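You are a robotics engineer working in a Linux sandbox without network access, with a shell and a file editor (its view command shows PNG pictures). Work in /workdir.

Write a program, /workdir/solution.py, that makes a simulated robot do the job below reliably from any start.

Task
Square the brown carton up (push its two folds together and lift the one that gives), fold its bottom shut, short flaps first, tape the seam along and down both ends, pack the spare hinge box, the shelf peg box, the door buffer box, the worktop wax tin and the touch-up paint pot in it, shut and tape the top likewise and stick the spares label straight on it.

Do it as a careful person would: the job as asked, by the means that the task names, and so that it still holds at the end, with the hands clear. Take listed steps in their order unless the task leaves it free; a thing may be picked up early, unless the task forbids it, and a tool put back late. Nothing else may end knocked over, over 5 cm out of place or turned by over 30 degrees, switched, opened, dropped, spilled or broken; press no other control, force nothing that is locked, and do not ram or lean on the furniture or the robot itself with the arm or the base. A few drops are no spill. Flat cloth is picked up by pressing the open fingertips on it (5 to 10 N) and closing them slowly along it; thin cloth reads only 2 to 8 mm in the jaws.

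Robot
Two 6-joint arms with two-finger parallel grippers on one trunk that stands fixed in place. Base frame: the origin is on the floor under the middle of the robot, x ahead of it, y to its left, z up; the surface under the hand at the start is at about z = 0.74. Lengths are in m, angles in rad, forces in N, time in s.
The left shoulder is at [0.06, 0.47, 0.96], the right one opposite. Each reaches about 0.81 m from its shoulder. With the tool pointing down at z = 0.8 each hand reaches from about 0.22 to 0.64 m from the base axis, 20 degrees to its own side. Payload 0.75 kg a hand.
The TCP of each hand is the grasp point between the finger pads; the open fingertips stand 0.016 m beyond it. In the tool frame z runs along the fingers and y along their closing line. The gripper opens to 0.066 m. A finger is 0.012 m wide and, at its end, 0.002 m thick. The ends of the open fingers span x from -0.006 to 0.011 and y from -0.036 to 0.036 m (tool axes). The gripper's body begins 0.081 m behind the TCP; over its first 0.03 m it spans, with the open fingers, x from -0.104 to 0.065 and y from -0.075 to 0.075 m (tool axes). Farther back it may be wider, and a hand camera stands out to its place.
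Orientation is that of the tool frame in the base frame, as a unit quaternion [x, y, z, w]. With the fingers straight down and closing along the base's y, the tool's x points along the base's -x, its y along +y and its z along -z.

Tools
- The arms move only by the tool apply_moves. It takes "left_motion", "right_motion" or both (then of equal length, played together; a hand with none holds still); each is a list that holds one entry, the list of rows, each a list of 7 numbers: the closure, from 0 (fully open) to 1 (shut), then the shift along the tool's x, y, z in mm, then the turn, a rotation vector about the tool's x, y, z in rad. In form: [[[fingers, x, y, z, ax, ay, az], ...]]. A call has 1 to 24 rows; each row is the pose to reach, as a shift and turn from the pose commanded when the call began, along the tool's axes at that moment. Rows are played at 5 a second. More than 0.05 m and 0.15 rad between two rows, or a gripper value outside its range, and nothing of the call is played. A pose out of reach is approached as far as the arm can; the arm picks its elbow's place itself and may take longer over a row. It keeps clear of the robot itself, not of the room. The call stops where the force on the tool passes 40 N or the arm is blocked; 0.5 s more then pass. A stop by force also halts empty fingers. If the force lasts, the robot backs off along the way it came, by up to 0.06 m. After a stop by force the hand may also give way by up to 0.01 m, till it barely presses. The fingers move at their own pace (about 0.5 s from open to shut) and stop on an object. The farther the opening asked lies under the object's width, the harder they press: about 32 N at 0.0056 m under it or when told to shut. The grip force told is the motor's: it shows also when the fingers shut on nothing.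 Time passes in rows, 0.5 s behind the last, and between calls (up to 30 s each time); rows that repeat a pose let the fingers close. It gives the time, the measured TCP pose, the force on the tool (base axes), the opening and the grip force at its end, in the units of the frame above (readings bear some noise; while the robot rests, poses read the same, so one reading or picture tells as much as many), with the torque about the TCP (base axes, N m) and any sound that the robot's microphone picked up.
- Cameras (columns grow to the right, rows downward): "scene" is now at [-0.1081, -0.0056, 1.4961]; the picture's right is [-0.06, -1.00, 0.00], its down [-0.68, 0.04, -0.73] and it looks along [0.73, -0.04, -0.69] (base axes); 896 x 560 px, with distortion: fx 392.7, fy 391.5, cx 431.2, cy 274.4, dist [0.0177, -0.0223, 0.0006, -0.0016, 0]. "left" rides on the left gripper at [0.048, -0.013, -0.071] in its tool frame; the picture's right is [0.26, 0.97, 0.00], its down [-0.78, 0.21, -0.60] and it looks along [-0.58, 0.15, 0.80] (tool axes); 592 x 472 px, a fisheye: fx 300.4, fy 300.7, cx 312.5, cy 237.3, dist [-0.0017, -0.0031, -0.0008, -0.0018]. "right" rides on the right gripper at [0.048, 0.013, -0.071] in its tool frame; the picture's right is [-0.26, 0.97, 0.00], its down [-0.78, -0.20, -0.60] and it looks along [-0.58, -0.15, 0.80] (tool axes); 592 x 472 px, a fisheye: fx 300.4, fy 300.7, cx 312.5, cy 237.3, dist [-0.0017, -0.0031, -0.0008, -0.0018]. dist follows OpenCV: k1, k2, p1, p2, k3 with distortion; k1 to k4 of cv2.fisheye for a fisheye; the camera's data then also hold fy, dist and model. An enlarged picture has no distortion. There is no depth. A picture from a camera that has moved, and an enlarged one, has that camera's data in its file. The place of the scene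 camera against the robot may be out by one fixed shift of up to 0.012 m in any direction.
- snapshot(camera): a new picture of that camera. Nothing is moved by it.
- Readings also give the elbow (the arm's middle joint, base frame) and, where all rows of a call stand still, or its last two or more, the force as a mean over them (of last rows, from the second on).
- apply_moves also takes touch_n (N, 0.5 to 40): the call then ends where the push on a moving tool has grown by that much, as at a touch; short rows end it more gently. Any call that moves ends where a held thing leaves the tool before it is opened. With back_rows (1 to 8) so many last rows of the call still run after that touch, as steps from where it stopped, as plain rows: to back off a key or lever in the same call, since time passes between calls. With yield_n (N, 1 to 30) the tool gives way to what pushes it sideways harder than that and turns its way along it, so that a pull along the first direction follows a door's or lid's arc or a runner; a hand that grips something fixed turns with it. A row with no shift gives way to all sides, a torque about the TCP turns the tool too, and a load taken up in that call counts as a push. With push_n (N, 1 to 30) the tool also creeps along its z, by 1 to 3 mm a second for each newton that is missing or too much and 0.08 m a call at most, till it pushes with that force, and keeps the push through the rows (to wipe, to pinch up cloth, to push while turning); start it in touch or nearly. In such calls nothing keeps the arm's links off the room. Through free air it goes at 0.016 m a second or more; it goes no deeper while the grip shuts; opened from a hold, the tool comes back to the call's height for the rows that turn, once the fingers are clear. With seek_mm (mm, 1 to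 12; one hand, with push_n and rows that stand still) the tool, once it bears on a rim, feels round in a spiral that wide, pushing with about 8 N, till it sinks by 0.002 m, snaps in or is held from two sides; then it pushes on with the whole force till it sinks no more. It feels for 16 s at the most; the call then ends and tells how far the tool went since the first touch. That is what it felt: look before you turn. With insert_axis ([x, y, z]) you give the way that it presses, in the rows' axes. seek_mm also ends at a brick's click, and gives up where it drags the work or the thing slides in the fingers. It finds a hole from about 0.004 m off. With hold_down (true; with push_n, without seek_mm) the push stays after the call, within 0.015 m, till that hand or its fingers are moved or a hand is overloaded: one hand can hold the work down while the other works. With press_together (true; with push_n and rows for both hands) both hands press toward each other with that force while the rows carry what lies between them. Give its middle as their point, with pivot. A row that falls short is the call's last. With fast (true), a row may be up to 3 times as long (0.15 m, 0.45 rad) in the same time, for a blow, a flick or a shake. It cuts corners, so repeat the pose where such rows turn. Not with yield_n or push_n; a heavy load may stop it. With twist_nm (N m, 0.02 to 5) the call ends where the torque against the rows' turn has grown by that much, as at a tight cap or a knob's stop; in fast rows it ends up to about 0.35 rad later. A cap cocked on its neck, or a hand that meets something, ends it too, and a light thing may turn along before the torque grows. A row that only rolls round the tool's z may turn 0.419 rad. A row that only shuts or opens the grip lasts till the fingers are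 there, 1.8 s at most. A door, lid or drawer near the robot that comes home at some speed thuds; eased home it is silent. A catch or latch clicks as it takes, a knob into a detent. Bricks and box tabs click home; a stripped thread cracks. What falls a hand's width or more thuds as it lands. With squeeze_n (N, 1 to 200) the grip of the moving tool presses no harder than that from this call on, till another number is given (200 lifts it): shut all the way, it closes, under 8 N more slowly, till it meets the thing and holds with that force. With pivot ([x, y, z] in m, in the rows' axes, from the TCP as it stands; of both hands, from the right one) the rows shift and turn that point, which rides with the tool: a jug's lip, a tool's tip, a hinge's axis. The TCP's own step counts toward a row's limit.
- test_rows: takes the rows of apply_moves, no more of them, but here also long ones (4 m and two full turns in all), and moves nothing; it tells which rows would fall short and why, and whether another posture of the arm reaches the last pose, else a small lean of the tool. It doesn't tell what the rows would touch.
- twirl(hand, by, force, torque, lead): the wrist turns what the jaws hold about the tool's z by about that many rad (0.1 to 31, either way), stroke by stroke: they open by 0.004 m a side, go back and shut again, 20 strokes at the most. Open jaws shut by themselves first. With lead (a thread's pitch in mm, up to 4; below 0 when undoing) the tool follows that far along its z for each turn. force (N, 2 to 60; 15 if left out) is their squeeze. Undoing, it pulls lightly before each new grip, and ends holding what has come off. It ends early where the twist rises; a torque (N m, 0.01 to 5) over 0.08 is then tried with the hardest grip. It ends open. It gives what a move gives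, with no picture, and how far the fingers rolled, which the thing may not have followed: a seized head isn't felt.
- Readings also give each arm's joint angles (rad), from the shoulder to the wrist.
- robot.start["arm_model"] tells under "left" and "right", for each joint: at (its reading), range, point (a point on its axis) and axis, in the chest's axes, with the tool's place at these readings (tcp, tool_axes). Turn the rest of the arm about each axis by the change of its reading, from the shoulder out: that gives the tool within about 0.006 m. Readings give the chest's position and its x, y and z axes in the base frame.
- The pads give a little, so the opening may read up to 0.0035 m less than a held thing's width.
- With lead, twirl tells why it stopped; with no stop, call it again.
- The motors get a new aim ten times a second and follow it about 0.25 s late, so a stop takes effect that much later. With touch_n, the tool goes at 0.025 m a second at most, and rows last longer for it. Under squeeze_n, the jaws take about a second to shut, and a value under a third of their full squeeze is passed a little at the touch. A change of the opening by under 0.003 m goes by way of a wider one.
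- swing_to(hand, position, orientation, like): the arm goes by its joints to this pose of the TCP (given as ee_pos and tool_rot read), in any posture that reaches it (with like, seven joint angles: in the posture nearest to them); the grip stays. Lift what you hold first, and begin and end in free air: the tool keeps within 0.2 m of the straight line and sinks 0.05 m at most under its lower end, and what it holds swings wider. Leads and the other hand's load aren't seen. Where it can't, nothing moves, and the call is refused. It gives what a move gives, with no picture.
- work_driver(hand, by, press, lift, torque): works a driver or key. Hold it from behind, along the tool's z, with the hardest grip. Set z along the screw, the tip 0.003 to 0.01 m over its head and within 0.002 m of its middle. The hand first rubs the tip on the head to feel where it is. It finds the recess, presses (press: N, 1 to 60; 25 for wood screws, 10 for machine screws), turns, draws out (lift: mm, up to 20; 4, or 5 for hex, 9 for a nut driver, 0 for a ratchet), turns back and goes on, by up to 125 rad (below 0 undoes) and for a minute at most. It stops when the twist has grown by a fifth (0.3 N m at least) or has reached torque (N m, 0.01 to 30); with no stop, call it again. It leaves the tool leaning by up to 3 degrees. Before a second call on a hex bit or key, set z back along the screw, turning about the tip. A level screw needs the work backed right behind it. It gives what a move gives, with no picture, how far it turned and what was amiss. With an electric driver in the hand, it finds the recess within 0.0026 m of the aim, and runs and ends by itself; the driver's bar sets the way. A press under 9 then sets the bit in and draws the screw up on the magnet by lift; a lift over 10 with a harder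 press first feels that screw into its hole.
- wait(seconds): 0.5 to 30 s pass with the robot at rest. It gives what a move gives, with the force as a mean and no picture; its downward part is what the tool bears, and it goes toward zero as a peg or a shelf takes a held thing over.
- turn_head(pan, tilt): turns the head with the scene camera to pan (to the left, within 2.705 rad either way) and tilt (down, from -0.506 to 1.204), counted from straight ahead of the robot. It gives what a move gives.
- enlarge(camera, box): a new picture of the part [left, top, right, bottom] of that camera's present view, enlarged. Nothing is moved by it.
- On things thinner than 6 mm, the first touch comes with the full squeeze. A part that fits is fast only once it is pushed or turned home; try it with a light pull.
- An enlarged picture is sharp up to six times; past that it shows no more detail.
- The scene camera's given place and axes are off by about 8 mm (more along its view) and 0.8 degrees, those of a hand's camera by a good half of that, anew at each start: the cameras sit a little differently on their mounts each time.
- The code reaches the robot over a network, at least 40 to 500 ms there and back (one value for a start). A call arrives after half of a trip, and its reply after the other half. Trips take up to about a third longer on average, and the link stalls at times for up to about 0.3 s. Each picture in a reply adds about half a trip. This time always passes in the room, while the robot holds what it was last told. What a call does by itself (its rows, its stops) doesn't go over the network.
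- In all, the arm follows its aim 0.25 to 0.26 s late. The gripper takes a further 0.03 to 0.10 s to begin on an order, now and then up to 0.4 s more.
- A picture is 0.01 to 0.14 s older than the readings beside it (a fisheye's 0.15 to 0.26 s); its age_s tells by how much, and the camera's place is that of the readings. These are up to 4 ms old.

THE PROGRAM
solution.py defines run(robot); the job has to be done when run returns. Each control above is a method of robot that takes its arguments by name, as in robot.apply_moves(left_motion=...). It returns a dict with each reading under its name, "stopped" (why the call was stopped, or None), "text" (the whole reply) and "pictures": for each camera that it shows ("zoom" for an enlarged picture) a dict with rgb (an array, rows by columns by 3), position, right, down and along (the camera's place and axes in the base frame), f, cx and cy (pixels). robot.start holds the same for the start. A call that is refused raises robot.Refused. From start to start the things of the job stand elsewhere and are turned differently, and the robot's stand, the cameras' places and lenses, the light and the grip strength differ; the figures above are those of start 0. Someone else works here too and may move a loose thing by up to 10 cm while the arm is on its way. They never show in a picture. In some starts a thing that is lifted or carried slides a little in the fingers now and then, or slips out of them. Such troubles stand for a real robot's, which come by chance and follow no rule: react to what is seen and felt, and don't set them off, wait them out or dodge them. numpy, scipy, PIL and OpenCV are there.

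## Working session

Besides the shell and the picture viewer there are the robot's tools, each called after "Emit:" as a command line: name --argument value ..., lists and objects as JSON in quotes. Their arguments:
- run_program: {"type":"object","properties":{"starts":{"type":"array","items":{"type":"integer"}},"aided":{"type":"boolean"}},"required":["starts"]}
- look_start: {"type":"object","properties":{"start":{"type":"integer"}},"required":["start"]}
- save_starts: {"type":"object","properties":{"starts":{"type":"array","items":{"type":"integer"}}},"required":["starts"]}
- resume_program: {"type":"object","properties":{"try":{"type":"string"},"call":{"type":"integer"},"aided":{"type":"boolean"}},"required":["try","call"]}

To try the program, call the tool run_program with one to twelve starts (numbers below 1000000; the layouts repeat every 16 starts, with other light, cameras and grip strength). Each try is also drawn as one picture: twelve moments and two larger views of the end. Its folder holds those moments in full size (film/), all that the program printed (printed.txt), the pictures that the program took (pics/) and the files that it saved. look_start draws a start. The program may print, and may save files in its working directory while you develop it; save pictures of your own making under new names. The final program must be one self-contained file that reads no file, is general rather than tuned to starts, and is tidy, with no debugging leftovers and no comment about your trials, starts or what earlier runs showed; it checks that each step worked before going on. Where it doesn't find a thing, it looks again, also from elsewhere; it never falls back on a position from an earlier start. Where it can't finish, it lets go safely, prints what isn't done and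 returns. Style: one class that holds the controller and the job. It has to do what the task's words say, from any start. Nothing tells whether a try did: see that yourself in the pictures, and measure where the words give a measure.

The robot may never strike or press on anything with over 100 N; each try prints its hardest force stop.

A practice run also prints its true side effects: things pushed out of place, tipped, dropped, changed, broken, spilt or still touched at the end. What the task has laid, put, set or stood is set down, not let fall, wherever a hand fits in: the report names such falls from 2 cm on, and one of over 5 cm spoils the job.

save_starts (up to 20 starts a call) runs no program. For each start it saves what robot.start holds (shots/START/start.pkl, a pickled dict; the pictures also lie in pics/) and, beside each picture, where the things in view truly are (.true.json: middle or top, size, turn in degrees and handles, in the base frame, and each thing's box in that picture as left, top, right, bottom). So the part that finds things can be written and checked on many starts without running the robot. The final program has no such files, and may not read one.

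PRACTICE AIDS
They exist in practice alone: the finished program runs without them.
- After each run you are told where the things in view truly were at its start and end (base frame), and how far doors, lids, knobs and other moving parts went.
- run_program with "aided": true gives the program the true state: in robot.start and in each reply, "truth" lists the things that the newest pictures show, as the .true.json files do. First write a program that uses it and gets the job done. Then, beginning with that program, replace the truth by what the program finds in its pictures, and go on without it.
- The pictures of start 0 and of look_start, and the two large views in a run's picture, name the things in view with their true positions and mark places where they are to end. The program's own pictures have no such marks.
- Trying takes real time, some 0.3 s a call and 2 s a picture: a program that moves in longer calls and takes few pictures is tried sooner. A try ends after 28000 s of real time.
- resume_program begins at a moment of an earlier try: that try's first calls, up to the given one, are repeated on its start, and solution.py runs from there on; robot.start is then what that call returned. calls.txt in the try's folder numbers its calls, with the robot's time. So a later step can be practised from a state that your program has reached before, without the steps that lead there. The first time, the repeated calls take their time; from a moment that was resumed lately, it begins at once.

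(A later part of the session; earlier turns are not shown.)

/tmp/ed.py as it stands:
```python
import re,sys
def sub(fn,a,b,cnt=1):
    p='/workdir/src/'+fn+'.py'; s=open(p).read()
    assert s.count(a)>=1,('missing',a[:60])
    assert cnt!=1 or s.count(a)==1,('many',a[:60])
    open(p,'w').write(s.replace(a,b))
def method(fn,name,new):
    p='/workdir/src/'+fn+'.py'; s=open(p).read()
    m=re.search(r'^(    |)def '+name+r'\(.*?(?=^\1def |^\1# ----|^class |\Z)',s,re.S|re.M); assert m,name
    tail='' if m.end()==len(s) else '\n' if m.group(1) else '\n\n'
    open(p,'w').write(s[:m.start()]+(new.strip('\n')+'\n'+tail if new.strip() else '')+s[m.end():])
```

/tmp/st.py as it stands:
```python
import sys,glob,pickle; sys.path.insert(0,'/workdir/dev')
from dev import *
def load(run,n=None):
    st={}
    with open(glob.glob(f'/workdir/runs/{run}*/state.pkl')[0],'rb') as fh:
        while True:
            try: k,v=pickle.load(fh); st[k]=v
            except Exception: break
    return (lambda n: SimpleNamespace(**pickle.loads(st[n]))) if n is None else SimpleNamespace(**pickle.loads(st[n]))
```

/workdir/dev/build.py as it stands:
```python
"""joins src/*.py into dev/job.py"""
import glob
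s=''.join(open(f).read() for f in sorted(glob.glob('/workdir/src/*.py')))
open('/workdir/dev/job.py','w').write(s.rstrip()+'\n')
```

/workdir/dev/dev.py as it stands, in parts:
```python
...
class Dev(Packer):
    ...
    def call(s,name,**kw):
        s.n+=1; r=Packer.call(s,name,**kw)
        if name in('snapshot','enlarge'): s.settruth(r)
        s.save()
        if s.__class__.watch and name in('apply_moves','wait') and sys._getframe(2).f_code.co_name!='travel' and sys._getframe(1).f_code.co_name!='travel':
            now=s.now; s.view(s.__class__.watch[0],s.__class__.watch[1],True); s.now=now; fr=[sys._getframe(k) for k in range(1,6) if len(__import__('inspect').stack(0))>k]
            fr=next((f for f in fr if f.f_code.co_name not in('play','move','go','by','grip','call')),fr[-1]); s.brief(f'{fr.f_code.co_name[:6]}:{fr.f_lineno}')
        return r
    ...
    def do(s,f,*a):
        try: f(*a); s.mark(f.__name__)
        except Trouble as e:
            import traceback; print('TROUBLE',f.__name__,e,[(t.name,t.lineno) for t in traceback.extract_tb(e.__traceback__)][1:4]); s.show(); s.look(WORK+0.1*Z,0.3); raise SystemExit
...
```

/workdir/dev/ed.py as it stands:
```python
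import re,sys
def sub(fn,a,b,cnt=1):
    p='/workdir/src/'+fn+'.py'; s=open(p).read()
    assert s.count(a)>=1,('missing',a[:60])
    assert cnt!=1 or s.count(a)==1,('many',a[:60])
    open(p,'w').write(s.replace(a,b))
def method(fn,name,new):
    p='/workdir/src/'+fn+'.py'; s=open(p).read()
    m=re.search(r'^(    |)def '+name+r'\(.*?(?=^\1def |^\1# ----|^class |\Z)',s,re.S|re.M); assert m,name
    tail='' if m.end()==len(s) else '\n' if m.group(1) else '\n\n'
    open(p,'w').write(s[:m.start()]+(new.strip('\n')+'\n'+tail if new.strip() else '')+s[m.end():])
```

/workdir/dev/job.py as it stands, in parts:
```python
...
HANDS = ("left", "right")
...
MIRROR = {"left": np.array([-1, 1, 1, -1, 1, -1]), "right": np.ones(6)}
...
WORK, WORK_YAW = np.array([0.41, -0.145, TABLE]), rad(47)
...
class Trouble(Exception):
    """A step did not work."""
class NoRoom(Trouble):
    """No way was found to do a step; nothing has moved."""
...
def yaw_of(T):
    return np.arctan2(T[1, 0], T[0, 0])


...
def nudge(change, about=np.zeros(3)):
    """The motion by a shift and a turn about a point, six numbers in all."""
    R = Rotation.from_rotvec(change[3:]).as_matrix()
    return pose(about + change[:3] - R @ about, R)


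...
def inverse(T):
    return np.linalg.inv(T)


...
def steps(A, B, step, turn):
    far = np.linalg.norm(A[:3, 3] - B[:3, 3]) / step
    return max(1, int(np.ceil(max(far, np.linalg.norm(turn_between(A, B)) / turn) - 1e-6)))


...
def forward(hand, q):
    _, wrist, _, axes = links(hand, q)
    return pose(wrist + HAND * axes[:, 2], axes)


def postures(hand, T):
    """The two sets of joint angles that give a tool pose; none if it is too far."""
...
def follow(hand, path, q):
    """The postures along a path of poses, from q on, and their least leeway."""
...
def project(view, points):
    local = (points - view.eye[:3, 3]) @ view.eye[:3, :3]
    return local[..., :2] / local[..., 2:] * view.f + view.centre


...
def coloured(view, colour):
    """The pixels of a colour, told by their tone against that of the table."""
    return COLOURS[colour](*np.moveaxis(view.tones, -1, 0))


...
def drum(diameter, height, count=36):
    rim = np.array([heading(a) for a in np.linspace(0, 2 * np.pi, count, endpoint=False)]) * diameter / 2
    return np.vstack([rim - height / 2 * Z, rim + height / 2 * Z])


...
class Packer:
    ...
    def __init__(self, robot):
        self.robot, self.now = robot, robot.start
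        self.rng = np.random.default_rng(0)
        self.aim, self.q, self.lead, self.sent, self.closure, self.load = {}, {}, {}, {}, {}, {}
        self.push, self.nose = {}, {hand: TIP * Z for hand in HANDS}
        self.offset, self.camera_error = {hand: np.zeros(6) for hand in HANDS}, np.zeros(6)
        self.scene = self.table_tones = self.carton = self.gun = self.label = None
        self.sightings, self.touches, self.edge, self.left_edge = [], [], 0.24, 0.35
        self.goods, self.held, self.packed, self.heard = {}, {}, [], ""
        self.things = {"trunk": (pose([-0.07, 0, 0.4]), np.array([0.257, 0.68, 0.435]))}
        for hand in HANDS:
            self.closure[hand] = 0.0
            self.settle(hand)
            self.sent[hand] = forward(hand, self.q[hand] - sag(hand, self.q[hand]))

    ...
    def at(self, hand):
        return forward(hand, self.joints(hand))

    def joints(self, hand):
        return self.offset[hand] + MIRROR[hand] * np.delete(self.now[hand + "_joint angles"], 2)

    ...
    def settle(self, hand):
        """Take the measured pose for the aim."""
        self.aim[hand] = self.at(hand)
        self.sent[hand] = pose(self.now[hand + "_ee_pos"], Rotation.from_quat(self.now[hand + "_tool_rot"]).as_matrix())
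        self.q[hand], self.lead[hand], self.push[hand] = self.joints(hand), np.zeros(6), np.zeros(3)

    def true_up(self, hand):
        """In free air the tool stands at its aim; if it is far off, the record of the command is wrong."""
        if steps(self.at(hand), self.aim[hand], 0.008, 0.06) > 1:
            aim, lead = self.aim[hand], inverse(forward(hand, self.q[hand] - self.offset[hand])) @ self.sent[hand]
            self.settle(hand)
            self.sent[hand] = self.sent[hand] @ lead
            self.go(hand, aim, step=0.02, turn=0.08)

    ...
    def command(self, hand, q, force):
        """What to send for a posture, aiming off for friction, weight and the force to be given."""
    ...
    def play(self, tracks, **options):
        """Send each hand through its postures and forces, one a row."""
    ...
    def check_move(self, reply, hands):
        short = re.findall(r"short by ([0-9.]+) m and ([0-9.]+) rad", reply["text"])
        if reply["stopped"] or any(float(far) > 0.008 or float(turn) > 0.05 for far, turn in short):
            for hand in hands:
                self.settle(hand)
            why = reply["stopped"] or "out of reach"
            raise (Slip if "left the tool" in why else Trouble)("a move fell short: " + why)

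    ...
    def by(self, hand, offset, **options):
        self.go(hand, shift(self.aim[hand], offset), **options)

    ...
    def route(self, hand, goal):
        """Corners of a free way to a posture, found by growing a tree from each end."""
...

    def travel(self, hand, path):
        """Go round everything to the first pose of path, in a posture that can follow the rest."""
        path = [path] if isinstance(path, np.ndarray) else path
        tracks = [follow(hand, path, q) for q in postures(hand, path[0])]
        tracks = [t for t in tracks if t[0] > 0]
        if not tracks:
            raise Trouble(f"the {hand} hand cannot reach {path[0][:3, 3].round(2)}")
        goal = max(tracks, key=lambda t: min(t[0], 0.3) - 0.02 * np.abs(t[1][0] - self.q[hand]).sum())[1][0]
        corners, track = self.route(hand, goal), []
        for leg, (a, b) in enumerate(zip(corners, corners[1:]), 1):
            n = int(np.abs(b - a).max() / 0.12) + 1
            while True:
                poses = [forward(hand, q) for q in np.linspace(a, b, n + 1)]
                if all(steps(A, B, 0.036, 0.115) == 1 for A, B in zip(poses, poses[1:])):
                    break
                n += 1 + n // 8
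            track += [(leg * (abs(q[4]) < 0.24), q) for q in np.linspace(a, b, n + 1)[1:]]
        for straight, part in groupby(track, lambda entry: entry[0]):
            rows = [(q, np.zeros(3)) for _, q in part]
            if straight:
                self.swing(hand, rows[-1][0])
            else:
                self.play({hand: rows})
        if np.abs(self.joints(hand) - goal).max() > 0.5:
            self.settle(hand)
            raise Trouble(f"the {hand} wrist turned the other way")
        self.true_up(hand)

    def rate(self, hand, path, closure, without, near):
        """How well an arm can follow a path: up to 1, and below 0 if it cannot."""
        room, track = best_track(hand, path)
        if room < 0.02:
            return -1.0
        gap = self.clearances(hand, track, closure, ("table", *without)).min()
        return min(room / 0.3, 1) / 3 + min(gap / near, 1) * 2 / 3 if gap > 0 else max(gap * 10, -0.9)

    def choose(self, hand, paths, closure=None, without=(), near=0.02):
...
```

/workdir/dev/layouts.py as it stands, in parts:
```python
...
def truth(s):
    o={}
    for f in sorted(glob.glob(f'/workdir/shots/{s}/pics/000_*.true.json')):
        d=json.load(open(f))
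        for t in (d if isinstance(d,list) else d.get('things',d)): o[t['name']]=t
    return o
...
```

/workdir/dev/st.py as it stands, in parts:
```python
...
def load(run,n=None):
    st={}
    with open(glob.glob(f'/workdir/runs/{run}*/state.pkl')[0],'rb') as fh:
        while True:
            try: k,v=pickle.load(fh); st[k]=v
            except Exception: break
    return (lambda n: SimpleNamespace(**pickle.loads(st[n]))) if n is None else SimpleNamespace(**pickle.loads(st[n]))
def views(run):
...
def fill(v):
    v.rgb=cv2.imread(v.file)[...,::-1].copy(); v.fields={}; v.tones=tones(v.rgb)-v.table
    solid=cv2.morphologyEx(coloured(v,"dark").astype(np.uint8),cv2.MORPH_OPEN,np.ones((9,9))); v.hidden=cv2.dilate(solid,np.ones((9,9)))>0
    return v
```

Emit:
resume_program --try "098_start13" --call 392 --aided true

```text
start 13: the program ran to its end; ended at 903 s after 34 calls; force stops 0; side effects: spares carton back bottom is still touched; spares carton front bottom is still touched; spares gun is still touched; picture: runs/101_start13/film.png
truly, at the start (base frame, m): brown carton middle [0.487, -0.142, 0.742], turned -112.0 degrees; spare hinge box middle [0.392, 0.192, 0.757], turned 100.0 degrees; brown carton inside top [0.445, -0.126, 0.828], turned -112.0 degrees; shelf peg box middle [0.338, 0.027, 0.753], turned -52.0 degrees; door buffer box middle [0.494, 0.179, 0.755], turned -62.0 degrees; worktop wax tin middle [0.37, 0.286, 0.753], turned -118.0 degrees; touch-up paint pot middle [0.48, 0.069, 0.765], turned -167.0 degrees; spares label middle [0.609, 0.121, 0.815], turned -94.0 degrees; brown carton left bottom flap middle [0.416, -0.076, 0.749], turned to 0.0 degrees (shut 90.0, open 0.0); brown carton front bottom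 flap middle [0.399, -0.107, 0.742], turned to 0.0 degrees (shut 90.0, open 0.0); brown carton back bottom flap middle [0.337, -0.265, 0.752], turned to 0.0 degrees (shut 90.0, open 0.0); brown carton left wall middle [0.499, -0.109, 0.749], turned to 2.0 degrees (shut 90.0, open 0.0); label feeder middle [0.635, 0.119, 0.777], turned -94.0 degrees; brown carton back wall middle [0.424, -0.3, 0.752], turned to 178.0 degrees (shut 90.0, open 0.0); brown carton left top flap middle [0.583, -0.143, 0.749], turned to 0.0 degrees (shut 90.0, open 0.0); brown carton front top flap middle [0.574, -0.177, 0.742], turned to 0.0 degrees (shut 90.0, open 0.0)
truly, at the end (base frame, m): brown carton middle [0.339, -0.097, 0.876], turned -132.0 degrees; spare hinge box middle [0.392, 0.192, 0.757], turned 100.0 degrees; brown carton inside top [0.404, -0.156, 0.921], turned -132.0 degrees; door buffer box middle [0.494, 0.179, 0.755], turned -62.0 degrees; worktop wax tin middle [0.37, 0.286, 0.753], turned -118.0 degrees; touch-up paint pot middle [0.561, 0.278, 0.765], turned -169.0 degrees; spares label middle [0.609, 0.121, 0.815], turned -94.0 degrees; brown carton right bottom flap middle [0.35, -0.216, 0.919], turned to 95.2 degrees (shut 90.0, open 0.0); brown carton front bottom flap middle [0.371, -0.126, 0.929], turned to 87.9 degrees (shut 90.0, open 0.0); brown carton back bottom flap middle [0.433, -0.188, 0.927], turned to 90.5 degrees (shut 90.0, open 0.0); blue tape gun middle [0.428, -0.685, 1.479], turned -40.0 degrees; brown carton right wall middle [0.32, -0.247, 0.876], turned to 88.7 degrees (shut 90.0, open 0.0); brown carton left bottom flap middle [0.455, -0.098, 0.921], turned to 92.4 degrees (shut 90.0, open 0.0); brown carton back wall middle [0.465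, -0.217, 0.876], turned to 91.3 degrees (shut 90.0, open 0.0); brown carton right top flap middle [0.32, -0.247, 0.786], turned to 0.0 degrees (shut 90.0, open 0.0); brown carton front top flap middle [0.34, -0.098, 0.783], turned to 1.8 degrees (shut 90.0, open 0.0)
truly, parts that move: brown carton left bottom flap turns from 90 (shut) to 0 (open) degrees: 0 at the start, 0 to 92.4 on the way, 92.4 at the end; brown carton front bottom flap turns from 90 (shut) to 0 (open) degrees: 0 at the start, 0 to 87.9 on the way, 87.9 at the end; brown carton back bottom flap turns from 90 (shut) to 0 (open) degrees: 0 at the start, 0 to 90.5 on the way, 90.5 at the end; brown carton left wall turns from 90 (shut) to 0 (open) degrees: 2 at the start, 2 to 88.7 on the way, 88.7 at the end; brown carton back wall turns from 90 (shut) to 0 (open) degrees: 178 at the start, 91.3 to 178 on the way, 91.3 at the end; brown carton left top flap turns from 90 (shut) to 0 (open) degrees: 0 at the start, 0 to 0 on the way, 0 at the end; brown carton front top flap turns from 90 (shut) to 0 (open) degrees: 0 at the start, 0 to 1.9 on the way, 1.8 at the end; brown carton right bottom flap turns from 90 (shut) to 0 (open) degrees: 95.2 at the start, 95.2 to 95.2 on the way, 95.2 at the end
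[393] C 0.403 -0.159 48 89 f0.32 e2,-2,-0 w88.7 t90 |90/92 90/88 90/95 90/90
400 take_g:1635 e2,-2,-0 w88.7 t90 [92 88 95 90] l[-1,2,-1]F[0,-2,15] r[0,2,0]F[-1,1,2]
402 take_g:1636 e2,-2,-0 w88.7 t90 [92 88 95 90] l[-1,2,-1]F[1,-3,15] r[2,0,0]F[-4,0,3]
grip [-78. -17.  -4.] [ -0. 126.   0.] gun [ 0.5475 -0.5968  0.7693] {'name': 'blue tape gun', 'centre': [0.546, -0.594, 0.769], 'size': [0.307, 0.125, 0.058], 'yaw': -8.0, 'tilt': 0, 'foot_top_z': [0.74, 0.798], 'handles': [[0.451, -0.598, 0.769]]}
404 take_g:1644 e2,-2,-0 w88.7 t90 [92 88 95 90] l[-1,2,-1]F[0,-1,15] r[3,1,1]F[-1,0,-6]
== take_gun [404]
[ 0.4689 -0.6029  0.9261] [-0.4266  0.0085  2.3705 -0.9837 -0.2824  0.7907]
ok [ 0.3966 -0.6682  0.9125] [-0.4236 -0.0603  2.3615 -0.9914  0.2462  0.8002]
back
ok [ 0.3374 -0.6993  0.9419] [-0.4236 -0.1643  2.3595 -0.9934  0.5992  0.8022]
back
[ 0.4672 -0.6016  0.9649] [-0.4266 -0.0954  2.3172 -1.5618 -0.2342  1.3874]
ok [ 0.4238 -0.6897  0.9965] [-0.4216 -0.1643  2.3105 -1.5514  0.2482  1.3792]
back
the robot refuses: it found no way there; nothing moved [ 0.3684 -0.7342  1.0531]
[ 0.4764 -0.6044  1.0222] [-0.4216 -0.1737  2.2368 -2.1427 -0.2767  1.9833]
ok [ 0.4504 -0.6907  1.0899] [-0.4216 -0.2433  2.2125 -2.1604  0.2552  2.0092]
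back
the robot refuses: it found no way there; nothing moved [ 0.3986 -0.7259  1.1775]
[ 0.4781 -0.6072  1.0634] [-0.4206 -0.224   2.1252 -2.4717 -0.3729  2.3254]
ok [ 0.4642 -0.6844  1.1771] [-0.4236 -0.2933  2.1065 -2.4854  0.2502  2.3412]
back
the robot refuses: it found no way there; nothing moved [ 0.4059 -0.7015  1.2773]
[ 0.4804 -0.61    1.1135] [-0.4236 -0.2517  2.001  -2.6414 -0.4872  2.5116]
ok [ 0.4661 -0.6791  1.2556] [-0.4236 -0.3213  1.9805 -2.6494  0.2482  2.5192]
the robot refuses: it found no way there; nothing moved [ 0.4661 -0.6791  1.2556]
ok [ 0.3968 -0.6813  1.3574] [-0.4256 -0.4303  1.9895 -2.6324  0.5922  2.5032]
the robot refuses: it found no way there; nothing moved [ 0.3968 -0.6813  1.3574]
```

```bash
cd /workdir; python3 - <<'E'
import sys; sys.path.insert(0,'dev')
from ed import *
sub('30_motion','''            for hand in HANDS:
                self.settle(hand)
            raise Trouble(f"the robot refuses: {refusal}") from None''','''            raise NoRoom(f"the robot refuses: {refusal}") from None''')
method('30_motion','swing','''
    def swing(self, hand, rows):
        """Go to the last of some postures joint by joint, as is best where the wrist is nearly straight."""
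        before, (q, force) = self.q[hand], rows[-1]
        T = self.command(hand, q, force)
        try:
            reply = self.call("swing_to", hand=hand, position=T[:3, 3].tolist(), like=np.insert(MIRROR[hand] * q, 2, 0).tolist(),
                              orientation=Rotation.from_matrix(T[:3, :3]).as_quat().tolist())
        except NoRoom:
            self.q[hand] = before
            return self.play({hand: rows})
        self.sent[hand] = T
        self.check_move(reply, [hand])
''')
method('30_motion','travel','''
    def travel(self, hand, path):
        """Go round everything to the first pose of path, in a posture that can follow the rest."""
        path = [path] if isinstance(path, np.ndarray) else path
        tracks = [follow(hand, path, q) for q in postures(hand, path[0])]
        tracks = [t for t in tracks if t[0] > 0]
        if not tracks:
            raise Trouble(f"the {hand} hand cannot reach {path[0][:3, 3].round(2)}")
        for _ in range(5):
            goal = max(tracks, key=lambda t: min(t[0], 0.3) - 0.02 * np.abs(t[1][0] - self.q[hand]).sum())[1][0]
            if self.pass_through(hand, self.route(hand, goal)):
                return self.true_up(hand)
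        raise Trouble(f"the {hand} wrist keeps turning the other way")

    def pass_through(self, hand, corners):
        """Follow a route from posture to posture, and tell whether the wrist has kept to it."""
        track = []
        for leg, (a, b) in enumerate(zip(corners, corners[1:]), 1):
            n = int(np.abs(b - a).max() / 0.12) + 1
            while True:
                poses = [forward(hand, q) for q in np.linspace(a, b, n + 1)]
                if all(steps(A, B, 0.036, 0.115) == 1 for A, B in zip(poses, poses[1:])):
                    break
                n += 1 + n // 8
            track += [(leg * (abs(q[4]) < 0.24), q) for q in np.linspace(a, b, n + 1)[1:]]
        for straight, part in groupby(track, lambda entry: entry[0]):
            rows = [(q, np.zeros(3)) for _, q in part]
            if straight:
                self.swing(hand, rows)
            else:
                self.play({hand: rows})
            if np.abs(self.joints(hand) - self.q[hand]).max() > 0.5:
                self.q[hand] = self.joints(hand)
                return False
        return True
''')
E
cat > solution.py <<'E'
import sys; sys.path.insert(0,'/workdir/dev')
from dev import *
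def run(robot):
    s=Dev(robot,('101_start13',404))
    for k in range(5):
        q0=s.q['right'].copy(); print(s.at('right')[:3,3],q0)
        for q4,dq3,st in ((0.3,0,0.11),(0.3,0.6,0.11),(0.3,0.9,0.05)):
            q=q0.copy(); q[4]=q4; q[1]-=0.3*q4; q[3]+=dq3; n=int(np.abs(q-q0).max()/st)+1
            for a,b in ((q0,q),(q,q0)):
              try:
                t=s.now['clock']; s.play({'right':[(x,np.zeros(3)) for x in np.linspace(a,b,n+1)[1:]]}); e=np.abs(s.joints('right')-b).max(); print(f"{e:.2f}/{s.now['clock']-t:.1f}s",end=' ')
                if e>0.5:
                    print(s.joints('right')); s.q['right']=s.joints('right'); s.pass_through('right',[s.q['right'],q0]); break
              except Trouble as e: print(e)
        print(); s.by('right',0.04*Z)
E
```

```text
(no output)
```

Emit:
resume_program --try "101_start13" --call 404

```text
start 13: the program ran to its end; ended at 968 s after 35 calls; force stops 0; side effects: spares carton back bottom is still touched; spares carton front bottom is still touched; spares gun is still touched; picture: runs/102_start13/film.png
truly, at the start (base frame, m): brown carton middle [0.487, -0.142, 0.742], turned -112.0 degrees; spare hinge box middle [0.392, 0.192, 0.757], turned 100.0 degrees; brown carton inside top [0.445, -0.126, 0.828], turned -112.0 degrees; shelf peg box middle [0.338, 0.027, 0.753], turned -52.0 degrees; door buffer box middle [0.494, 0.179, 0.755], turned -62.0 degrees; worktop wax tin middle [0.37, 0.286, 0.753], turned -118.0 degrees; touch-up paint pot middle [0.48, 0.069, 0.765], turned -167.0 degrees; spares label middle [0.609, 0.121, 0.815], turned -94.0 degrees; brown carton left bottom flap middle [0.416, -0.076, 0.749], turned to 0.0 degrees (shut 90.0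, open 0.0); brown carton front bottom flap middle [0.399, -0.107, 0.742], turned to 0.0 degrees (shut 90.0, open 0.0); brown carton back bottom flap middle [0.337, -0.265, 0.752], turned to 0.0 degrees (shut 90.0, open 0.0); brown carton left wall middle [0.499, -0.109, 0.749], turned to 2.0 degrees (shut 90.0, open 0.0); label feeder middle [0.635, 0.119, 0.777], turned -94.0 degrees; brown carton back wall middle [0.424, -0.3, 0.752], turned to 178.0 degrees (shut 90.0, open 0.0); brown carton left top flap middle [0.583, -0.143, 0.749], turned to 0.0 degrees (shut 90.0, open 0.0); brown carton front top flap middle [0.574, -0.177, 0.742], turned to 0.0 degrees (shut 90.0, open 0.0)
truly, at the end (base frame, m): brown carton middle [0.34, -0.097, 0.876], turned -132.0 degrees; spare hinge box middle [0.392, 0.192, 0.757], turned 100.0 degrees; brown carton inside top [0.404, -0.155, 0.921], turned -132.0 degrees; door buffer box middle [0.494, 0.179, 0.755], turned -62.0 degrees; worktop wax tin middle [0.37, 0.286, 0.753], turned -118.0 degrees; touch-up paint pot middle [0.561, 0.278, 0.765], turned -169.0 degrees; spares label middle [0.609, 0.121, 0.815], turned -94.0 degrees; brown carton right bottom flap middle [0.35, -0.216, 0.919], turned to 95.2 degrees (shut 90.0, open 0.0); brown carton front bottom flap middle [0.371, -0.126, 0.929], turned to 87.9 degrees (shut 90.0, open 0.0); brown carton back bottom flap middle [0.434, -0.188, 0.927], turned to 90.5 degrees (shut 90.0, open 0.0); blue tape gun middle [0.55, -0.595, 1.124], turned -8.0 degrees; brown carton right wall middle [0.321, -0.247, 0.876], turned to 88.7 degrees (shut 90.0, open 0.0); brown carton left bottom flap middle [0.455, -0.098, 0.921], turned to 92.4 degrees (shut 90.0, open 0.0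); brown carton back wall middle [0.465, -0.217, 0.876], turned to 91.3 degrees (shut 90.0, open 0.0); brown carton right top flap middle [0.32, -0.247, 0.786], turned to 0.0 degrees (shut 90.0, open 0.0); brown carton front top flap middle [0.34, -0.098, 0.783], turned to 1.7 degrees (shut 90.0, open 0.0)
truly, parts that move: brown carton left bottom flap turns from 90 (shut) to 0 (open) degrees: 0 at the start, 0 to 92.4 on the way, 92.4 at the end; brown carton front bottom flap turns from 90 (shut) to 0 (open) degrees: 0 at the start, 0 to 87.9 on the way, 87.9 at the end; brown carton back bottom flap turns from 90 (shut) to 0 (open) degrees: 0 at the start, 0 to 90.5 on the way, 90.5 at the end; brown carton left wall turns from 90 (shut) to 0 (open) degrees: 2 at the start, 2 to 88.7 on the way, 88.7 at the end; brown carton back wall turns from 90 (shut) to 0 (open) degrees: 178 at the start, 91.3 to 178 on the way, 91.3 at the end; brown carton left top flap turns from 90 (shut) to 0 (open) degrees: 0 at the start, 0 to 0 on the way, 0 at the end; brown carton front top flap turns from 90 (shut) to 0 (open) degrees: 0 at the start, 0 to 1.9 on the way, 1.7 at the end; brown carton right bottom flap turns from 90 (shut) to 0 (open) degrees: 95.2 at the start, 95.2 to 95.2 on the way, 95.2 at the end
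[ 0.4686 -0.6028  0.9256] [-0.4266  0.0085  2.3705 -0.9837 -0.2824  0.7907]
0.02/2.0s 0.01/1.9s 0.01/1.8s 0.02/1.9s 0.02/4.5s 0.02/4.7s 
[ 0.4676 -0.6014  0.9645] [-0.4266 -0.0954  2.3172 -1.5618 -0.2342  1.3874]
0.01/1.7s 0.02/1.7s 0.01/1.8s 0.01/2.0s 0.02/4.5s 0.01/4.5s 
[ 0.4686 -0.6031  1.0043] [-0.4266 -0.177   2.2459 -2.1328 -0.2777  1.9764]
0.01/1.8s 0.01/1.9s 0.02/2.1s 0.02/2.1s 0.02/4.3s 0.02/4.5s 
[ 0.468  -0.6031  1.0441] [-0.4266 -0.2364  2.1582 -2.4591 -0.3767  2.3202]
0.01/2.1s 0.02/2.1s 0.01/2.2s 0.02/2.3s 0.01/4.2s 0.01/4.3s 
[ 0.469  -0.6032  1.0841] [-0.4266 -0.2747  2.0553 -2.6303 -0.494   2.5086]
0.02/2.4s 0.01/2.3s 0.02/2.5s 0.02/2.2s 0.01/4.3s 0.01/4.3s
```

```bash
cd /workdir; cat > solution.py <<'E'
import sys; sys.path.insert(0,'/workdir/dev')
from dev import *
def run(robot):
    s=Dev(robot,('101_start13',404))
    Dev.watch=(WORK+0.12*Z-0.08*Y,0.36)
    ng=s.note_grip; Dev.SKIP+=('note_grip','take_gun')
    def ng2(g):
        ng(g); t=s.truth.get('blue tape gun'); G=s.at('right')@inverse(g)
        print('grip',(g[:3,3]*1000).round(1),np.degrees(Rotation.from_matrix(g[:3,:3]).as_rotvec()).round(1),'gun',G[:3,3].round(4),t)
    s.note_grip=ng2; s.take_gun=lambda:None
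    s.do(s.tape_seam)
E
```

```text
(no output)
```

Emit:
resume_program --try "101_start13" --call 404 --aided true

```text
start 13: the program ran to its end; ended at 889 s after 13 calls; force stops 0; side effects: spares carton back bottom is still touched; spares carton front bottom is still touched; spares gun is still touched; picture: runs/103_start13/film.png
truly, at the start (base frame, m): brown carton middle [0.487, -0.142, 0.742], turned -112.0 degrees; spare hinge box middle [0.392, 0.192, 0.757], turned 100.0 degrees; brown carton inside top [0.445, -0.126, 0.828], turned -112.0 degrees; shelf peg box middle [0.338, 0.027, 0.753], turned -52.0 degrees; door buffer box middle [0.494, 0.179, 0.755], turned -62.0 degrees; worktop wax tin middle [0.37, 0.286, 0.753], turned -118.0 degrees; touch-up paint pot middle [0.48, 0.069, 0.765], turned -167.0 degrees; spares label middle [0.609, 0.121, 0.815], turned -94.0 degrees; brown carton left bottom flap middle [0.416, -0.076, 0.749], turned to 0.0 degrees (shut 90.0, open 0.0); brown carton front bottom flap middle [0.399, -0.107, 0.742], turned to 0.0 degrees (shut 90.0, open 0.0); brown carton back bottom flap middle [0.337, -0.265, 0.752], turned to 0.0 degrees (shut 90.0, open 0.0); brown carton left wall middle [0.499, -0.109, 0.749], turned to 2.0 degrees (shut 90.0, open 0.0); label feeder middle [0.635, 0.119, 0.777], turned -94.0 degrees; brown carton back wall middle [0.424, -0.3, 0.752], turned to 178.0 degrees (shut 90.0, open 0.0); brown carton left top flap middle [0.583, -0.143, 0.749], turned to 0.0 degrees (shut 90.0, open 0.0); brown carton front top flap middle [0.574, -0.177, 0.742], turned to 0.0 degrees (shut 90.0, open 0.0)
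truly, at the end (base frame, m): brown carton middle [0.339, -0.097, 0.876], turned -132.0 degrees; spare hinge box middle [0.392, 0.192, 0.757], turned 100.0 degrees; brown carton inside top [0.404, -0.156, 0.921], turned -132.0 degrees; shelf peg box middle [0.46, 0.38, 0.753], turned -134.0 degrees; door buffer box middle [0.494, 0.179, 0.755], turned -62.0 degrees; worktop wax tin middle [0.37, 0.286, 0.753], turned -118.0 degrees; touch-up paint pot middle [0.561, 0.278, 0.765], turned -169.0 degrees; spares label middle [0.609, 0.121, 0.815], turned -94.0 degrees; brown carton right bottom flap middle [0.35, -0.216, 0.919], turned to 95.2 degrees (shut 90.0, open 0.0); brown carton front bottom flap middle [0.371, -0.126, 0.929], turned to 87.9 degrees (shut 90.0, open 0.0); brown carton back bottom flap middle [0.433, -0.188, 0.927], turned to 90.5 degrees (shut 90.0, open 0.0); blue tape gun middle [0.39, -0.375, 1.102], turned 70.0 degrees; brown carton right wall middle [0.32, -0.247, 0.876], turned to 88.7 degrees (shut 90.0, open 0.0); brown carton left bottom flap middle [0.455, -0.098, 0.921], turned to 92.4 degrees (shut 90.0, open 0.0); brown carton back wall middle [0.465, -0.217, 0.876], turned to 91.3 degrees (shut 90.0, open 0.0); brown carton left wall middle [0.484, -0.067, 0.876], turned to 88.7 degrees (shut 90.0, open 0.0)
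truly, parts that move: brown carton left bottom flap turns from 90 (shut) to 0 (open) degrees: 0 at the start, 0 to 92.4 on the way, 92.4 at the end; brown carton front bottom flap turns from 90 (shut) to 0 (open) degrees: 0 at the start, 0 to 87.9 on the way, 87.9 at the end; brown carton back bottom flap turns from 90 (shut) to 0 (open) degrees: 0 at the start, 0 to 90.5 on the way, 90.5 at the end; brown carton left wall turns from 90 (shut) to 0 (open) degrees: 2 at the start, 2 to 88.7 on the way, 88.7 at the end; brown carton back wall turns from 90 (shut) to 0 (open) degrees: 178 at the start, 91.3 to 178 on the way, 91.3 at the end; brown carton left top flap turns from 90 (shut) to 0 (open) degrees: 0 at the start, 0 to 0 on the way, 0 at the end; brown carton front top flap turns from 90 (shut) to 0 (open) degrees: 0 at the start, 0 to 0 on the way, 0 at the end; brown carton right bottom flap turns from 90 (shut) to 0 (open) degrees: 95.2 at the start, 95.2 to 95.2 on the way, 95.2 at the end
407 swing:675 e2,-2,-0 w88.7 t90 [92 88 95 90] l[-1,2,-1]F[-1,-2,15] r[4,0,1]F[1,0,-5]
409 pass_t:807 e2,-2,-0 w88.7 t90 [92 88 95 90] l[-1,2,-1]F[0,-3,15] r[1,0,3]F[1,-1,-5]
412 pass_t:807 e2,-2,-0 w88.7 t90 [92 88 95 90] l[-1,2,-1]F[0,-2,15] r[2,-1,-1]F[-1,1,-6]
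415 pass_t:807 e2,-2,-0 w88.7 t90 [92 88 95 90] l[-1,2,-1]F[-1,-2,15] r[0,-1,0]F[-1,1,-5]
TROUBLE tape_seam the tape gun sits badly in the hand [('tape_seam', 1701), ('see_gun', 1676)]
[416]  | l [ 0.376 -0.18   0.944] e[-1.1  2.4 -1.5] 0.7d F[-1. -2. 15.] g65.9 | r [ 0.359 -0.429  1.15 ] e[ 0.4 -1.2  0.1] 0.2d F[-1.  1. -5.] g21.8
```

```bash
cd /workdir; sed -i "s/sys._getframe(2).f_code.co_name!='travel' and sys._getframe(1).f_code.co_name!='travel'/'travel' not in [f.function for f in __import__('inspect').stack(0)]/" dev/dev.py; sed -n '1,/^def carton_/p' src/20_vision.py | head -150; cat dev/ov.py | head -20
```

```text
# ---- pictures ----

def view_of(picture):
    eye = pose(picture["position"], np.transpose([picture["right"], picture["down"], picture["along"]]))
    return SimpleNamespace(eye=eye, f=picture["f"], centre=np.array([picture["cx"], picture["cy"]]),
                           size=np.array(picture["rgb"].shape[1::-1]))


def project(view, points):
    local = (points - view.eye[:3, 3]) @ view.eye[:3, :3]
    return local[..., :2] / local[..., 2:] * view.f + view.centre


def sight(view, pixels, z):
    """Where the rays through pixels meet the level plane at z."""
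    plane = (np.asarray(pixels, float) - view.centre) / view.f
    rays = np.concatenate([plane, np.ones_like(plane[..., :1])], axis=-1) @ view.eye[:3, :3].T
    return view.eye[:3, 3] + rays * (z - view.eye[2, 3]) / rays[..., 2:]


def pixels_per_metre(view, point):
    return view.f / ((point - view.eye[:3, 3]) @ view.eye[:3, 2])


def sample(image, pixels):
    """The values of an image at pixels; zero outside it."""
    cols, rows = np.moveaxis(np.round(pixels).astype(int), -1, 0)
    inside = (cols >= 0) & (rows >= 0) & (cols < image.shape[1]) & (rows < image.shape[0])
    values = image[rows * inside, cols * inside]
    return values * (inside if image.ndim == 2 else inside[..., None])


def tones(rgb):
    """Logarithms of red over green, of blue over green and of green."""
    light = np.log(cv2.GaussianBlur(rgb.astype(np.float32), (0, 0), 1.0) + 6)
    return np.dstack([light[..., 0] - light[..., 1], light[..., 2] - light[..., 1], light[..., 1]])


def coloured(view, colour):
    """The pixels of a colour, told by their tone against that of the table."""
    return COLOURS[colour](*np.moveaxis(view.tones, -1, 0))


def blobs(mask, join, least):
    """The pixels of each patch of a mask with more than least of them, largest first; join bridges print."""
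    mask = cv2.morphologyEx(mask.astype(np.uint8), cv2.MORPH_OPEN, np.ones((2, 2), np.uint8), anchor=(1, 1))
    size = int(join) + 1
    _, labels = cv2.connectedComponents(cv2.dilate(mask, np.ones((size, size), np.uint8)))
    counts = np.bincount(labels[mask > 0], minlength=1)
    return [np.argwhere((labels == k) & (mask > 0))[:, ::-1] - 0.5 for k in np.argsort(-counts) if counts[k] > least]


def with_print(view, pixels, scale):
    """The pixels of a coloured thing with its white stripes and its shaded rim."""
    apart = np.ones(view.size[::-1], np.uint8)
    apart[tuple(pixels.astype(int).T[::-1])] = 0
    apart = cv2.distanceTransform(apart, cv2.DIST_L2, 3) / scale
    rim = (apart < 0.001) & (np.hypot(view.tones[..., 0], view.tones[..., 1]) > 0.25)
    return np.argwhere(rim | (apart < 0.005) & coloured(view, "white"))[:, ::-1]


def extent(pixels):
    """How far a set of pixels reaches in each direction of the compass."""
    return (pixels @ COMPASS).max(axis=-2)


def block(size):
    return np.array(list(product((-0.5, 0.5), repeat=3))) * size


def drum(diameter, height, count=36):
    rim = np.array([heading(a) for a in np.linspace(0, 2 * np.pi, count, endpoint=False)]) * diameter / 2
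    return np.vstack([rim - height / 2 * Z, rim + height / 2 * Z])


def fit_outline(sights, starts, doubt):
    """The pose, within doubt of one of the starts, at which convex parts have the outlines seen, and the misfit.

    A sight is a view, the pose of whatever carries the thing, and the pixels and the corners of one part.
    """
    sights = [(view, T, extent(pixels) + 0.5, corners) for view, T, pixels, corners in sights]

    def misses(x, start):
        S = start @ nudge(x * doubt)
        return np.concatenate([(extent(project(view, put(T @ S, corners))) - wanted) * 1000
                               / pixels_per_metre(view, (T @ S)[:3, 3]) for view, T, wanted, corners in sights] + [x])

    fits = [(least_squares(misses, np.zeros(6), loss="cauchy", args=(start,), max_nfev=40), start) for start in starts]
    best, start = min(fits, key=lambda pair: pair[0].cost)
    return start @ nudge(best.x * doubt), np.percentile(np.abs(best.fun[:-6]), 70) / 1000


def outline(view, points, margin=0.0):
    """The mask of a convex solid, grown by a margin in metres."""
    hull = cv2.convexHull(project(view, points).astype(np.int32))
    mask = cv2.fillConvexPoly(np.zeros(view.size[::-1], np.uint8), hull, 1)
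    return cv2.polylines(mask, [hull], True, 1, int(2 * margin * pixels_per_metre(view, points[0])) + 1) > 0


def still_there(view, colour, points):
    """Whether a colour fills what shows of the outline of a solid, and keeps within it."""
    mask = cv2.morphologyEx(coloured(view, colour).astype(np.uint8), cv2.MORPH_OPEN, np.ones((3, 3))) > 0
    inside, around = outline(view, points), outline(view, points, 0.02) & ~outline(view, points, 0.004)
    missing = 0.4 * (inside & ~view.hidden).sum() - (inside & mask).sum()
    return max(missing, (around & mask).sum()) < 0.04 * inside.sum()


def edge_field(view, blur):
    """Nearness to an edge, faint or strong, as harmonics of the edge's direction."""
    if not view.fields:
        light = np.log(cv2.GaussianBlur(view.rgb.astype(np.float32), (0, 0), 1.1) + 10)
        slope = cv2.Sobel(light, -1, 1, 0) + 1j * cv2.Sobel(light, -1, 0, 1)
        twice = (slope ** 2).sum(axis=-1).astype(np.complex64)
        power = np.abs(twice) + 1e-9
        twice /= power
        weight = power / (cv2.dilate(power, np.ones((5, 5))) + 12 * np.median(power)) * ~view.hidden
        view.fields[0] = np.dstack([twice.real, twice.imag, (twice ** 2).real, (twice ** 2).imag]) * weight[..., None]
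    if blur not in view.fields:
        view.fields[blur] = cv2.GaussianBlur(view.fields[0], (0, 0), blur)
    return view.fields[blur]


def edge_support(view, lines, blur=1.0):
    """For short lines in the room (..., 2, 3), how well each lies on an edge of the picture: about 0 to 1."""
    ends = project(view, lines)
    across = (ends[..., 1, :] - ends[..., 0, :]) @ [1j, -1]
    twice = (across / (np.abs(across) + 1e-9)) ** 2
    field = sample(edge_field(view, blur), ends.mean(axis=-2))
    return (field[..., 0] * twice.real + field[..., 1] * twice.imag
            + field[..., 2] * (twice ** 2).real + field[..., 3] * (twice ** 2).imag) * 0.6


def fit_edges(view, model, start, spread, tries=1500):
    """The parameters, within spread of start, that lay the lines of model best on the picture's edges.

    model turns rows of parameters into lines; many guesses are bred against ever sharper edges.
    """
    rng, start, spread = np.random.default_rng(1), np.asarray(start, float), np.asarray(spread, float)
    ends = project(view, model(np.vstack([start, start + 0.01 * np.diag(spread)])))
    across = (ends[0, :, 1] - ends[0, :, 0]) @ [[0, 1], [-1, 0]]
    moves = ((ends[1:] - ends[0]).mean(axis=2) * across).sum(axis=-1) / (np.linalg.norm(across, axis=-1) + 1e-9) * 100
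    stiffness = moves @ moves.T / moves.shape[1]
    guesses = np.vstack([np.zeros_like(start), rng.uniform(-1, 1, (tries, len(start)))])
    widest = np.sqrt(np.linalg.eigvalsh(stiffness).max())
    for blur in (b for b in (11, 8, 8, 5.6, 5.6, 4, 4, 2.8, 2.8, 2, 2, 1.4, 1.4, 1, 1, 1, 1) if b < max(widest / 4, 3)):
        scores = np.concatenate([edge_support(view, model(start + spread * part), blur).mean(axis=1)
                                 for part in np.array_split(guesses, len(guesses) // 500 + 1)])
        best = guesses[np.argsort(-scores)[:max(8, len(guesses) // 30)]]
import sys,glob,cv2,numpy as np
# ov.py run(or last) sel cols width : overlays o*.jpg ; sel = -N | a-b | a,b
runs=sorted(glob.glob('/workdir/runs/*'),key=lambda d:int(d.split('/')[-1].split('_')[0]))
run=runs[-1] if sys.argv[1]=='last' else [r for r in runs if r.split('/')[-1].startswith(sys.argv[1])][-1]
fs=sorted(glob.glob(run+'/o*.jpg')); sel=sys.argv[2]; num=lambda f:int(f[-8:-4])
if sel.startswith('-'): fs=fs[int(sel):]
elif sel!='all': fs=[f for f in fs if any(int(p.split('-')[0])<=num(f)<=int(p.split('-')[-1]) for p in sel.split(','))]
cols=int(sys.argv[3]); w=int(sys.argv[4]); h=int(w*0.8); W=np.zeros((h*((len(fs)+cols-1)//cols),w*cols,3),np.uint8)
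for k,f in enumerate(fs):
    i=cv2.imread(f); s=min(w/i.shape[1],h/i.shape[0]); i=cv2.resize(i,None,fx=s,fy=s,interpolation=cv2.INTER_AREA)[:h,:w]; cv2.putText(i,str(num(f)),(4,16),0,0.55,(0,255,255),2)
    W[k//cols*h:k//cols*h+i.shape[0],k%cols*w:k%cols*w+i.shape[1]]=i
cv2.imwrite('/workdir/tmp/m.png',W); print(run,len(fs))
```

```bash
cd /workdir; export OMP_NUM_THREADS=1; cat > /tmp/sg.py <<'E'
import sys; sys.path.insert(0,'/workdir/dev')
from st import *
run=sys.argv[1]
V=views(run); S=load(run); out=[]
roll = drum(0.106, 0.05) + ROLL
for n,v in V.items():
    if abs(v.half-0.13)>1e-6: continue
    fill(v); s=S(n); G=forward('right',v.q['right'])@inverse(s.held['right'].grip)
    t=v.truth.get('blue tape gun'); print(n,G[:3,3].round(4),t and (t['centre'],t['yaw'],t['tilt']), t and (np.array(t['centre'])-G[:3,3]).round(4))
    im=v.rgb.copy(); m=coloured(v,'tape'); im[m]=(0.5*im[m]+[0,127,0]).astype(np.uint8)
    for p in project(v,put(G,roll)): cv2.circle(im,tuple(p.astype(int)),2,(255,255,0),-1)
    out.append(cv2.resize(np.hstack([v.rgb,im]),None,fx=0.5,fy=0.5,interpolation=cv2.INTER_AREA))
w=min(o.shape[1] for o in out)
cv2.imwrite('tmp/m.png',np.vstack([o[:,:w] for o in out[:3]])[...,::-1])
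E
python3 /tmp/sg.py 103
```

```text
410 [ 0.399  -0.4251  1.0447] ([0.399, -0.417, 1.046], 15.0, 94) [-0.      0.0081  0.0013]
413 [ 0.3962 -0.3278  1.1199] ([0.394, -0.322, 1.119], 40.0, 95) [-0.0022  0.0058 -0.0009]
416 [ 0.3944 -0.3769  1.1014] ([0.39, -0.375, 1.102], 70.0, 95) [-0.0044  0.0019  0.0006]
```

View /workdir/tmp/m.png

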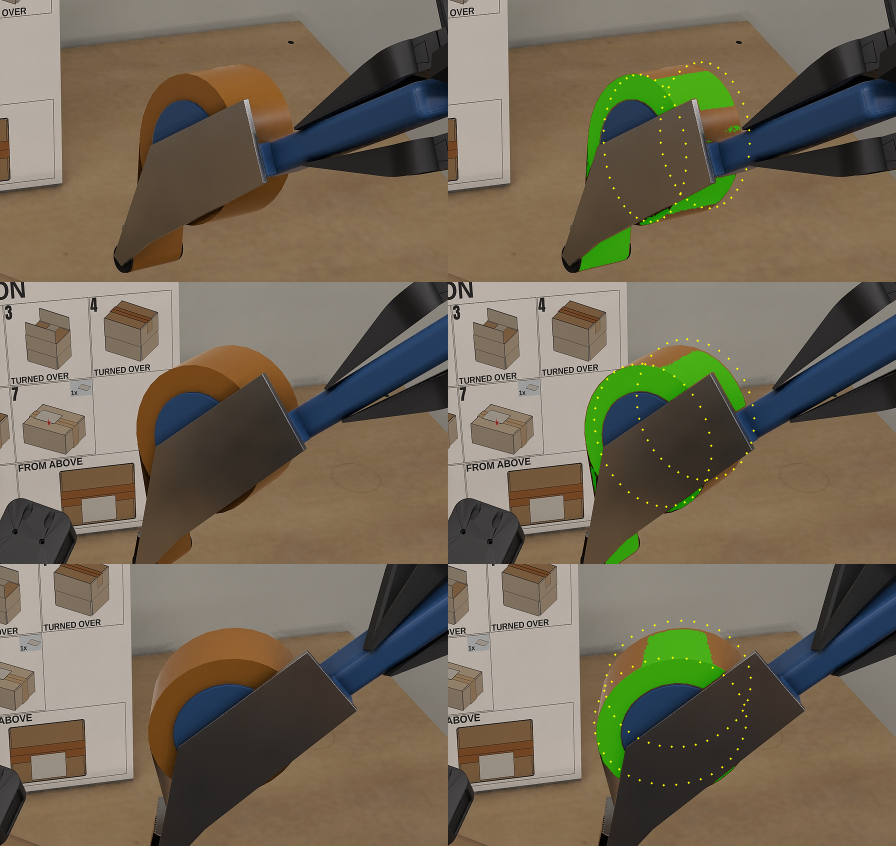

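```bash
cd /workdir; export OMP_NUM_THREADS=1; sed -n '150,284p' src/20_vision.py | grep -v '^$' | head -12; grep -n "def find_gun" -A24 src/40_eyes.py; grep -n "def look" -A18 src/40_eyes.py; cat > /tmp/sg2.py <<'E'
import sys; sys.path.insert(0,'/workdir/dev')
from st import *
run=sys.argv[1]
V=views(run); S=load(run); out=[]
for n,v in V.items():
    if abs(v.half-0.13)>1e-6: continue
    fill(v); s=S(n); G=forward('right',v.q['right'])@inverse(s.held['right'].grip)
    t=v.truth.get('blue tape gun')
    def f(x):
        H=G@nudge(x,GUN_GRIP); return np.r_[(H[:3,3]-t['centre'])*1000,np.degrees(yaw_of(H))-t['yaw'],np.degrees(np.arccos(H[2,2]))-t['tilt'],x[:3]*300,x[3:]*3]
    r=least_squares(f,np.zeros(6)); H=G@nudge(r.x,GUN_GRIP); print(r.x[:3]*1000,np.degrees(r.x[3:]),r.fun[:5])
    xs=np.arange(-0.06,0.17,0.00035); ys=np.arange(0.075,-0.08,-0.00035)
    P=np.stack([*np.meshgrid(xs,ys),np.full((len(ys),len(xs)),-0.028)],-1); uv=project(v,put(H,P)).astype(np.float32)
    im=cv2.remap(v.rgb,uv[...,0],uv[...,1],cv2.INTER_LINEAR); im=(255*(im/255.)**0.7).astype(np.uint8)
    for x in range(-60,170,20):
        c=int((x/1000+0.06)/0.00035); im[::4,c]=255; cv2.putText(im,str(x),(c+2,12),0,0.4,(255,255,0))
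    for y in range(-60,80,20):
        c=int((0.075-y/1000)/0.00035); im[c,::4]=255; cv2.putText(im,str(y),(2,c-2),0,0.4,(255,255,0))
    out.append(im)
cv2.imwrite('tmp/m.png',np.hstack(out[1:3])[...,::-1])
E
python3 /tmp/sg2.py 103
```

```text
        best = guesses[np.argsort(-scores)[:max(8, len(guesses) // 30)]]
        shape = np.linalg.cholesky(np.linalg.inv(stiffness / blur ** 2 + 9 * np.eye(len(start))))
        strides = rng.normal(size=(len(best), 20, len(start))) * rng.uniform(0.1, 1, (len(best), 20, 1))
        guesses = np.vstack([best, np.clip(best[:, None] + strides @ shape.T, -1, 1).reshape(-1, len(start))])
    return start + spread * best[0], scores.max()
def dashes(edges, length=0.012):
    """Edges cut into short lines."""
    cuts = [np.linspace(a, b, int(np.linalg.norm(np.subtract(b, a)) / length) + 2) for a, b in edges]
    return np.concatenate([np.stack([c[:-1], c[1:]], axis=1) for c in cuts])
def rims(faces):
    return dashes([edge for face in faces for edge in zip(face, np.roll(face, 1, axis=0))])
def unhidden(view, points, faces):
173:    def find_gun(self):
174-        def fit(view, pixels, middle):
175-            scale = pixels_per_metre(view, middle)
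176-            blue = blobs(coloured(view, "bluish"), 2, (0.03 * scale) ** 2)
177-            away = [sight(view, part.mean(axis=0), middle[2]) - middle for part in blue]
178-            hubs, handles = ([k for k, d in enumerate(away) if near < np.linalg.norm(d) < far] for near, far in ((0, 0.06), (0.09, 0.17)))
179-            if hubs and handles:
180-                parts = [(pixels, drum(0.106, 0.05) + ROLL), (blue[hubs[0]], drum(0.072, 0) + ROLL + 0.024 * Z),
181-                         (blue[handles[0]], block([0.124, 0.02, 0.03]) + HANDLE)]
182-                start = along(flat(middle, np.arctan2(*-away[handles[0]][1::-1]) - 0.2), -ROLL * [1, 1, 0])
183-                T, misfit = fit_outline([(view, np.eye(4), *part) for part in parts], [start], LEVEL_DOUBT)
184-                return T if misfit < 0.003 else None
185-
186-        self.gun = self.search("tape gun", "tape", TABLE + 0.029, fit, 0.24)
187-        self.note_gun()
188-
189-    def note_gun(self):
190-        for name, (middle, half) in GUN_PARTS.items():
191-            self.things[name] = (along(self.gun, middle), np.array(half))
4:    def look(self, middle, half):
5-        """An enlarged view of what lies within half of a point."""
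6-        correction = nudge(self.camera_error, WORK)
7-        whole = SimpleNamespace(**{**vars(self.scene), "eye": correction @ self.scene.eye})
8-        middle = np.asarray(middle, float)
9-        size = np.minimum(half * pixels_per_metre(whole, middle) * np.array([1, 0.8]), np.divide(whole.size, 2))
10-        centre = np.clip(project(whole, middle), size, whole.size - size)
11-        box = np.r_[centre - size, centre + size].round().astype(int).tolist()
12-        picture = self.call("enlarge", camera="scene", box=box)["pictures"]["zoom"]
13-        view = view_of(picture)
14-        view.eye, view.rgb, view.fields = correction @ view.eye, picture["rgb"], {}
15-        view.tones = tones(view.rgb) - self.table_tones
16-        solid = cv2.morphologyEx(coloured(view, "dark").astype(np.uint8), cv2.MORPH_OPEN, np.ones((9, 9)))
17-        view.hidden = cv2.dilate(solid, np.ones((9, 9))) > 0
18-        return view
19-
20-    def park(self, *hands):
21-        for hand in hands or HANDS:
22-            if np.linalg.norm(self.aim[hand][:3, 3] - PARKS[hand]) > 0.01:
[-0.1899  0.1401  1.2158] [-0.8365  6.6799  0.9393] [-0.0086  0.1089 -0.022  -0.136   0.0501]
[1.1767 0.5815 2.1764] [ 0.4523  6.3365 -0.2918] [-0.1914  0.1158  0.0476 -0.2331  0.0878]
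[-0.8113  0.328   3.5266] [ 0.5748  6.4213 -0.3123] [-0.262   0.1804 -0.0758 -0.3564  0.1361]
```

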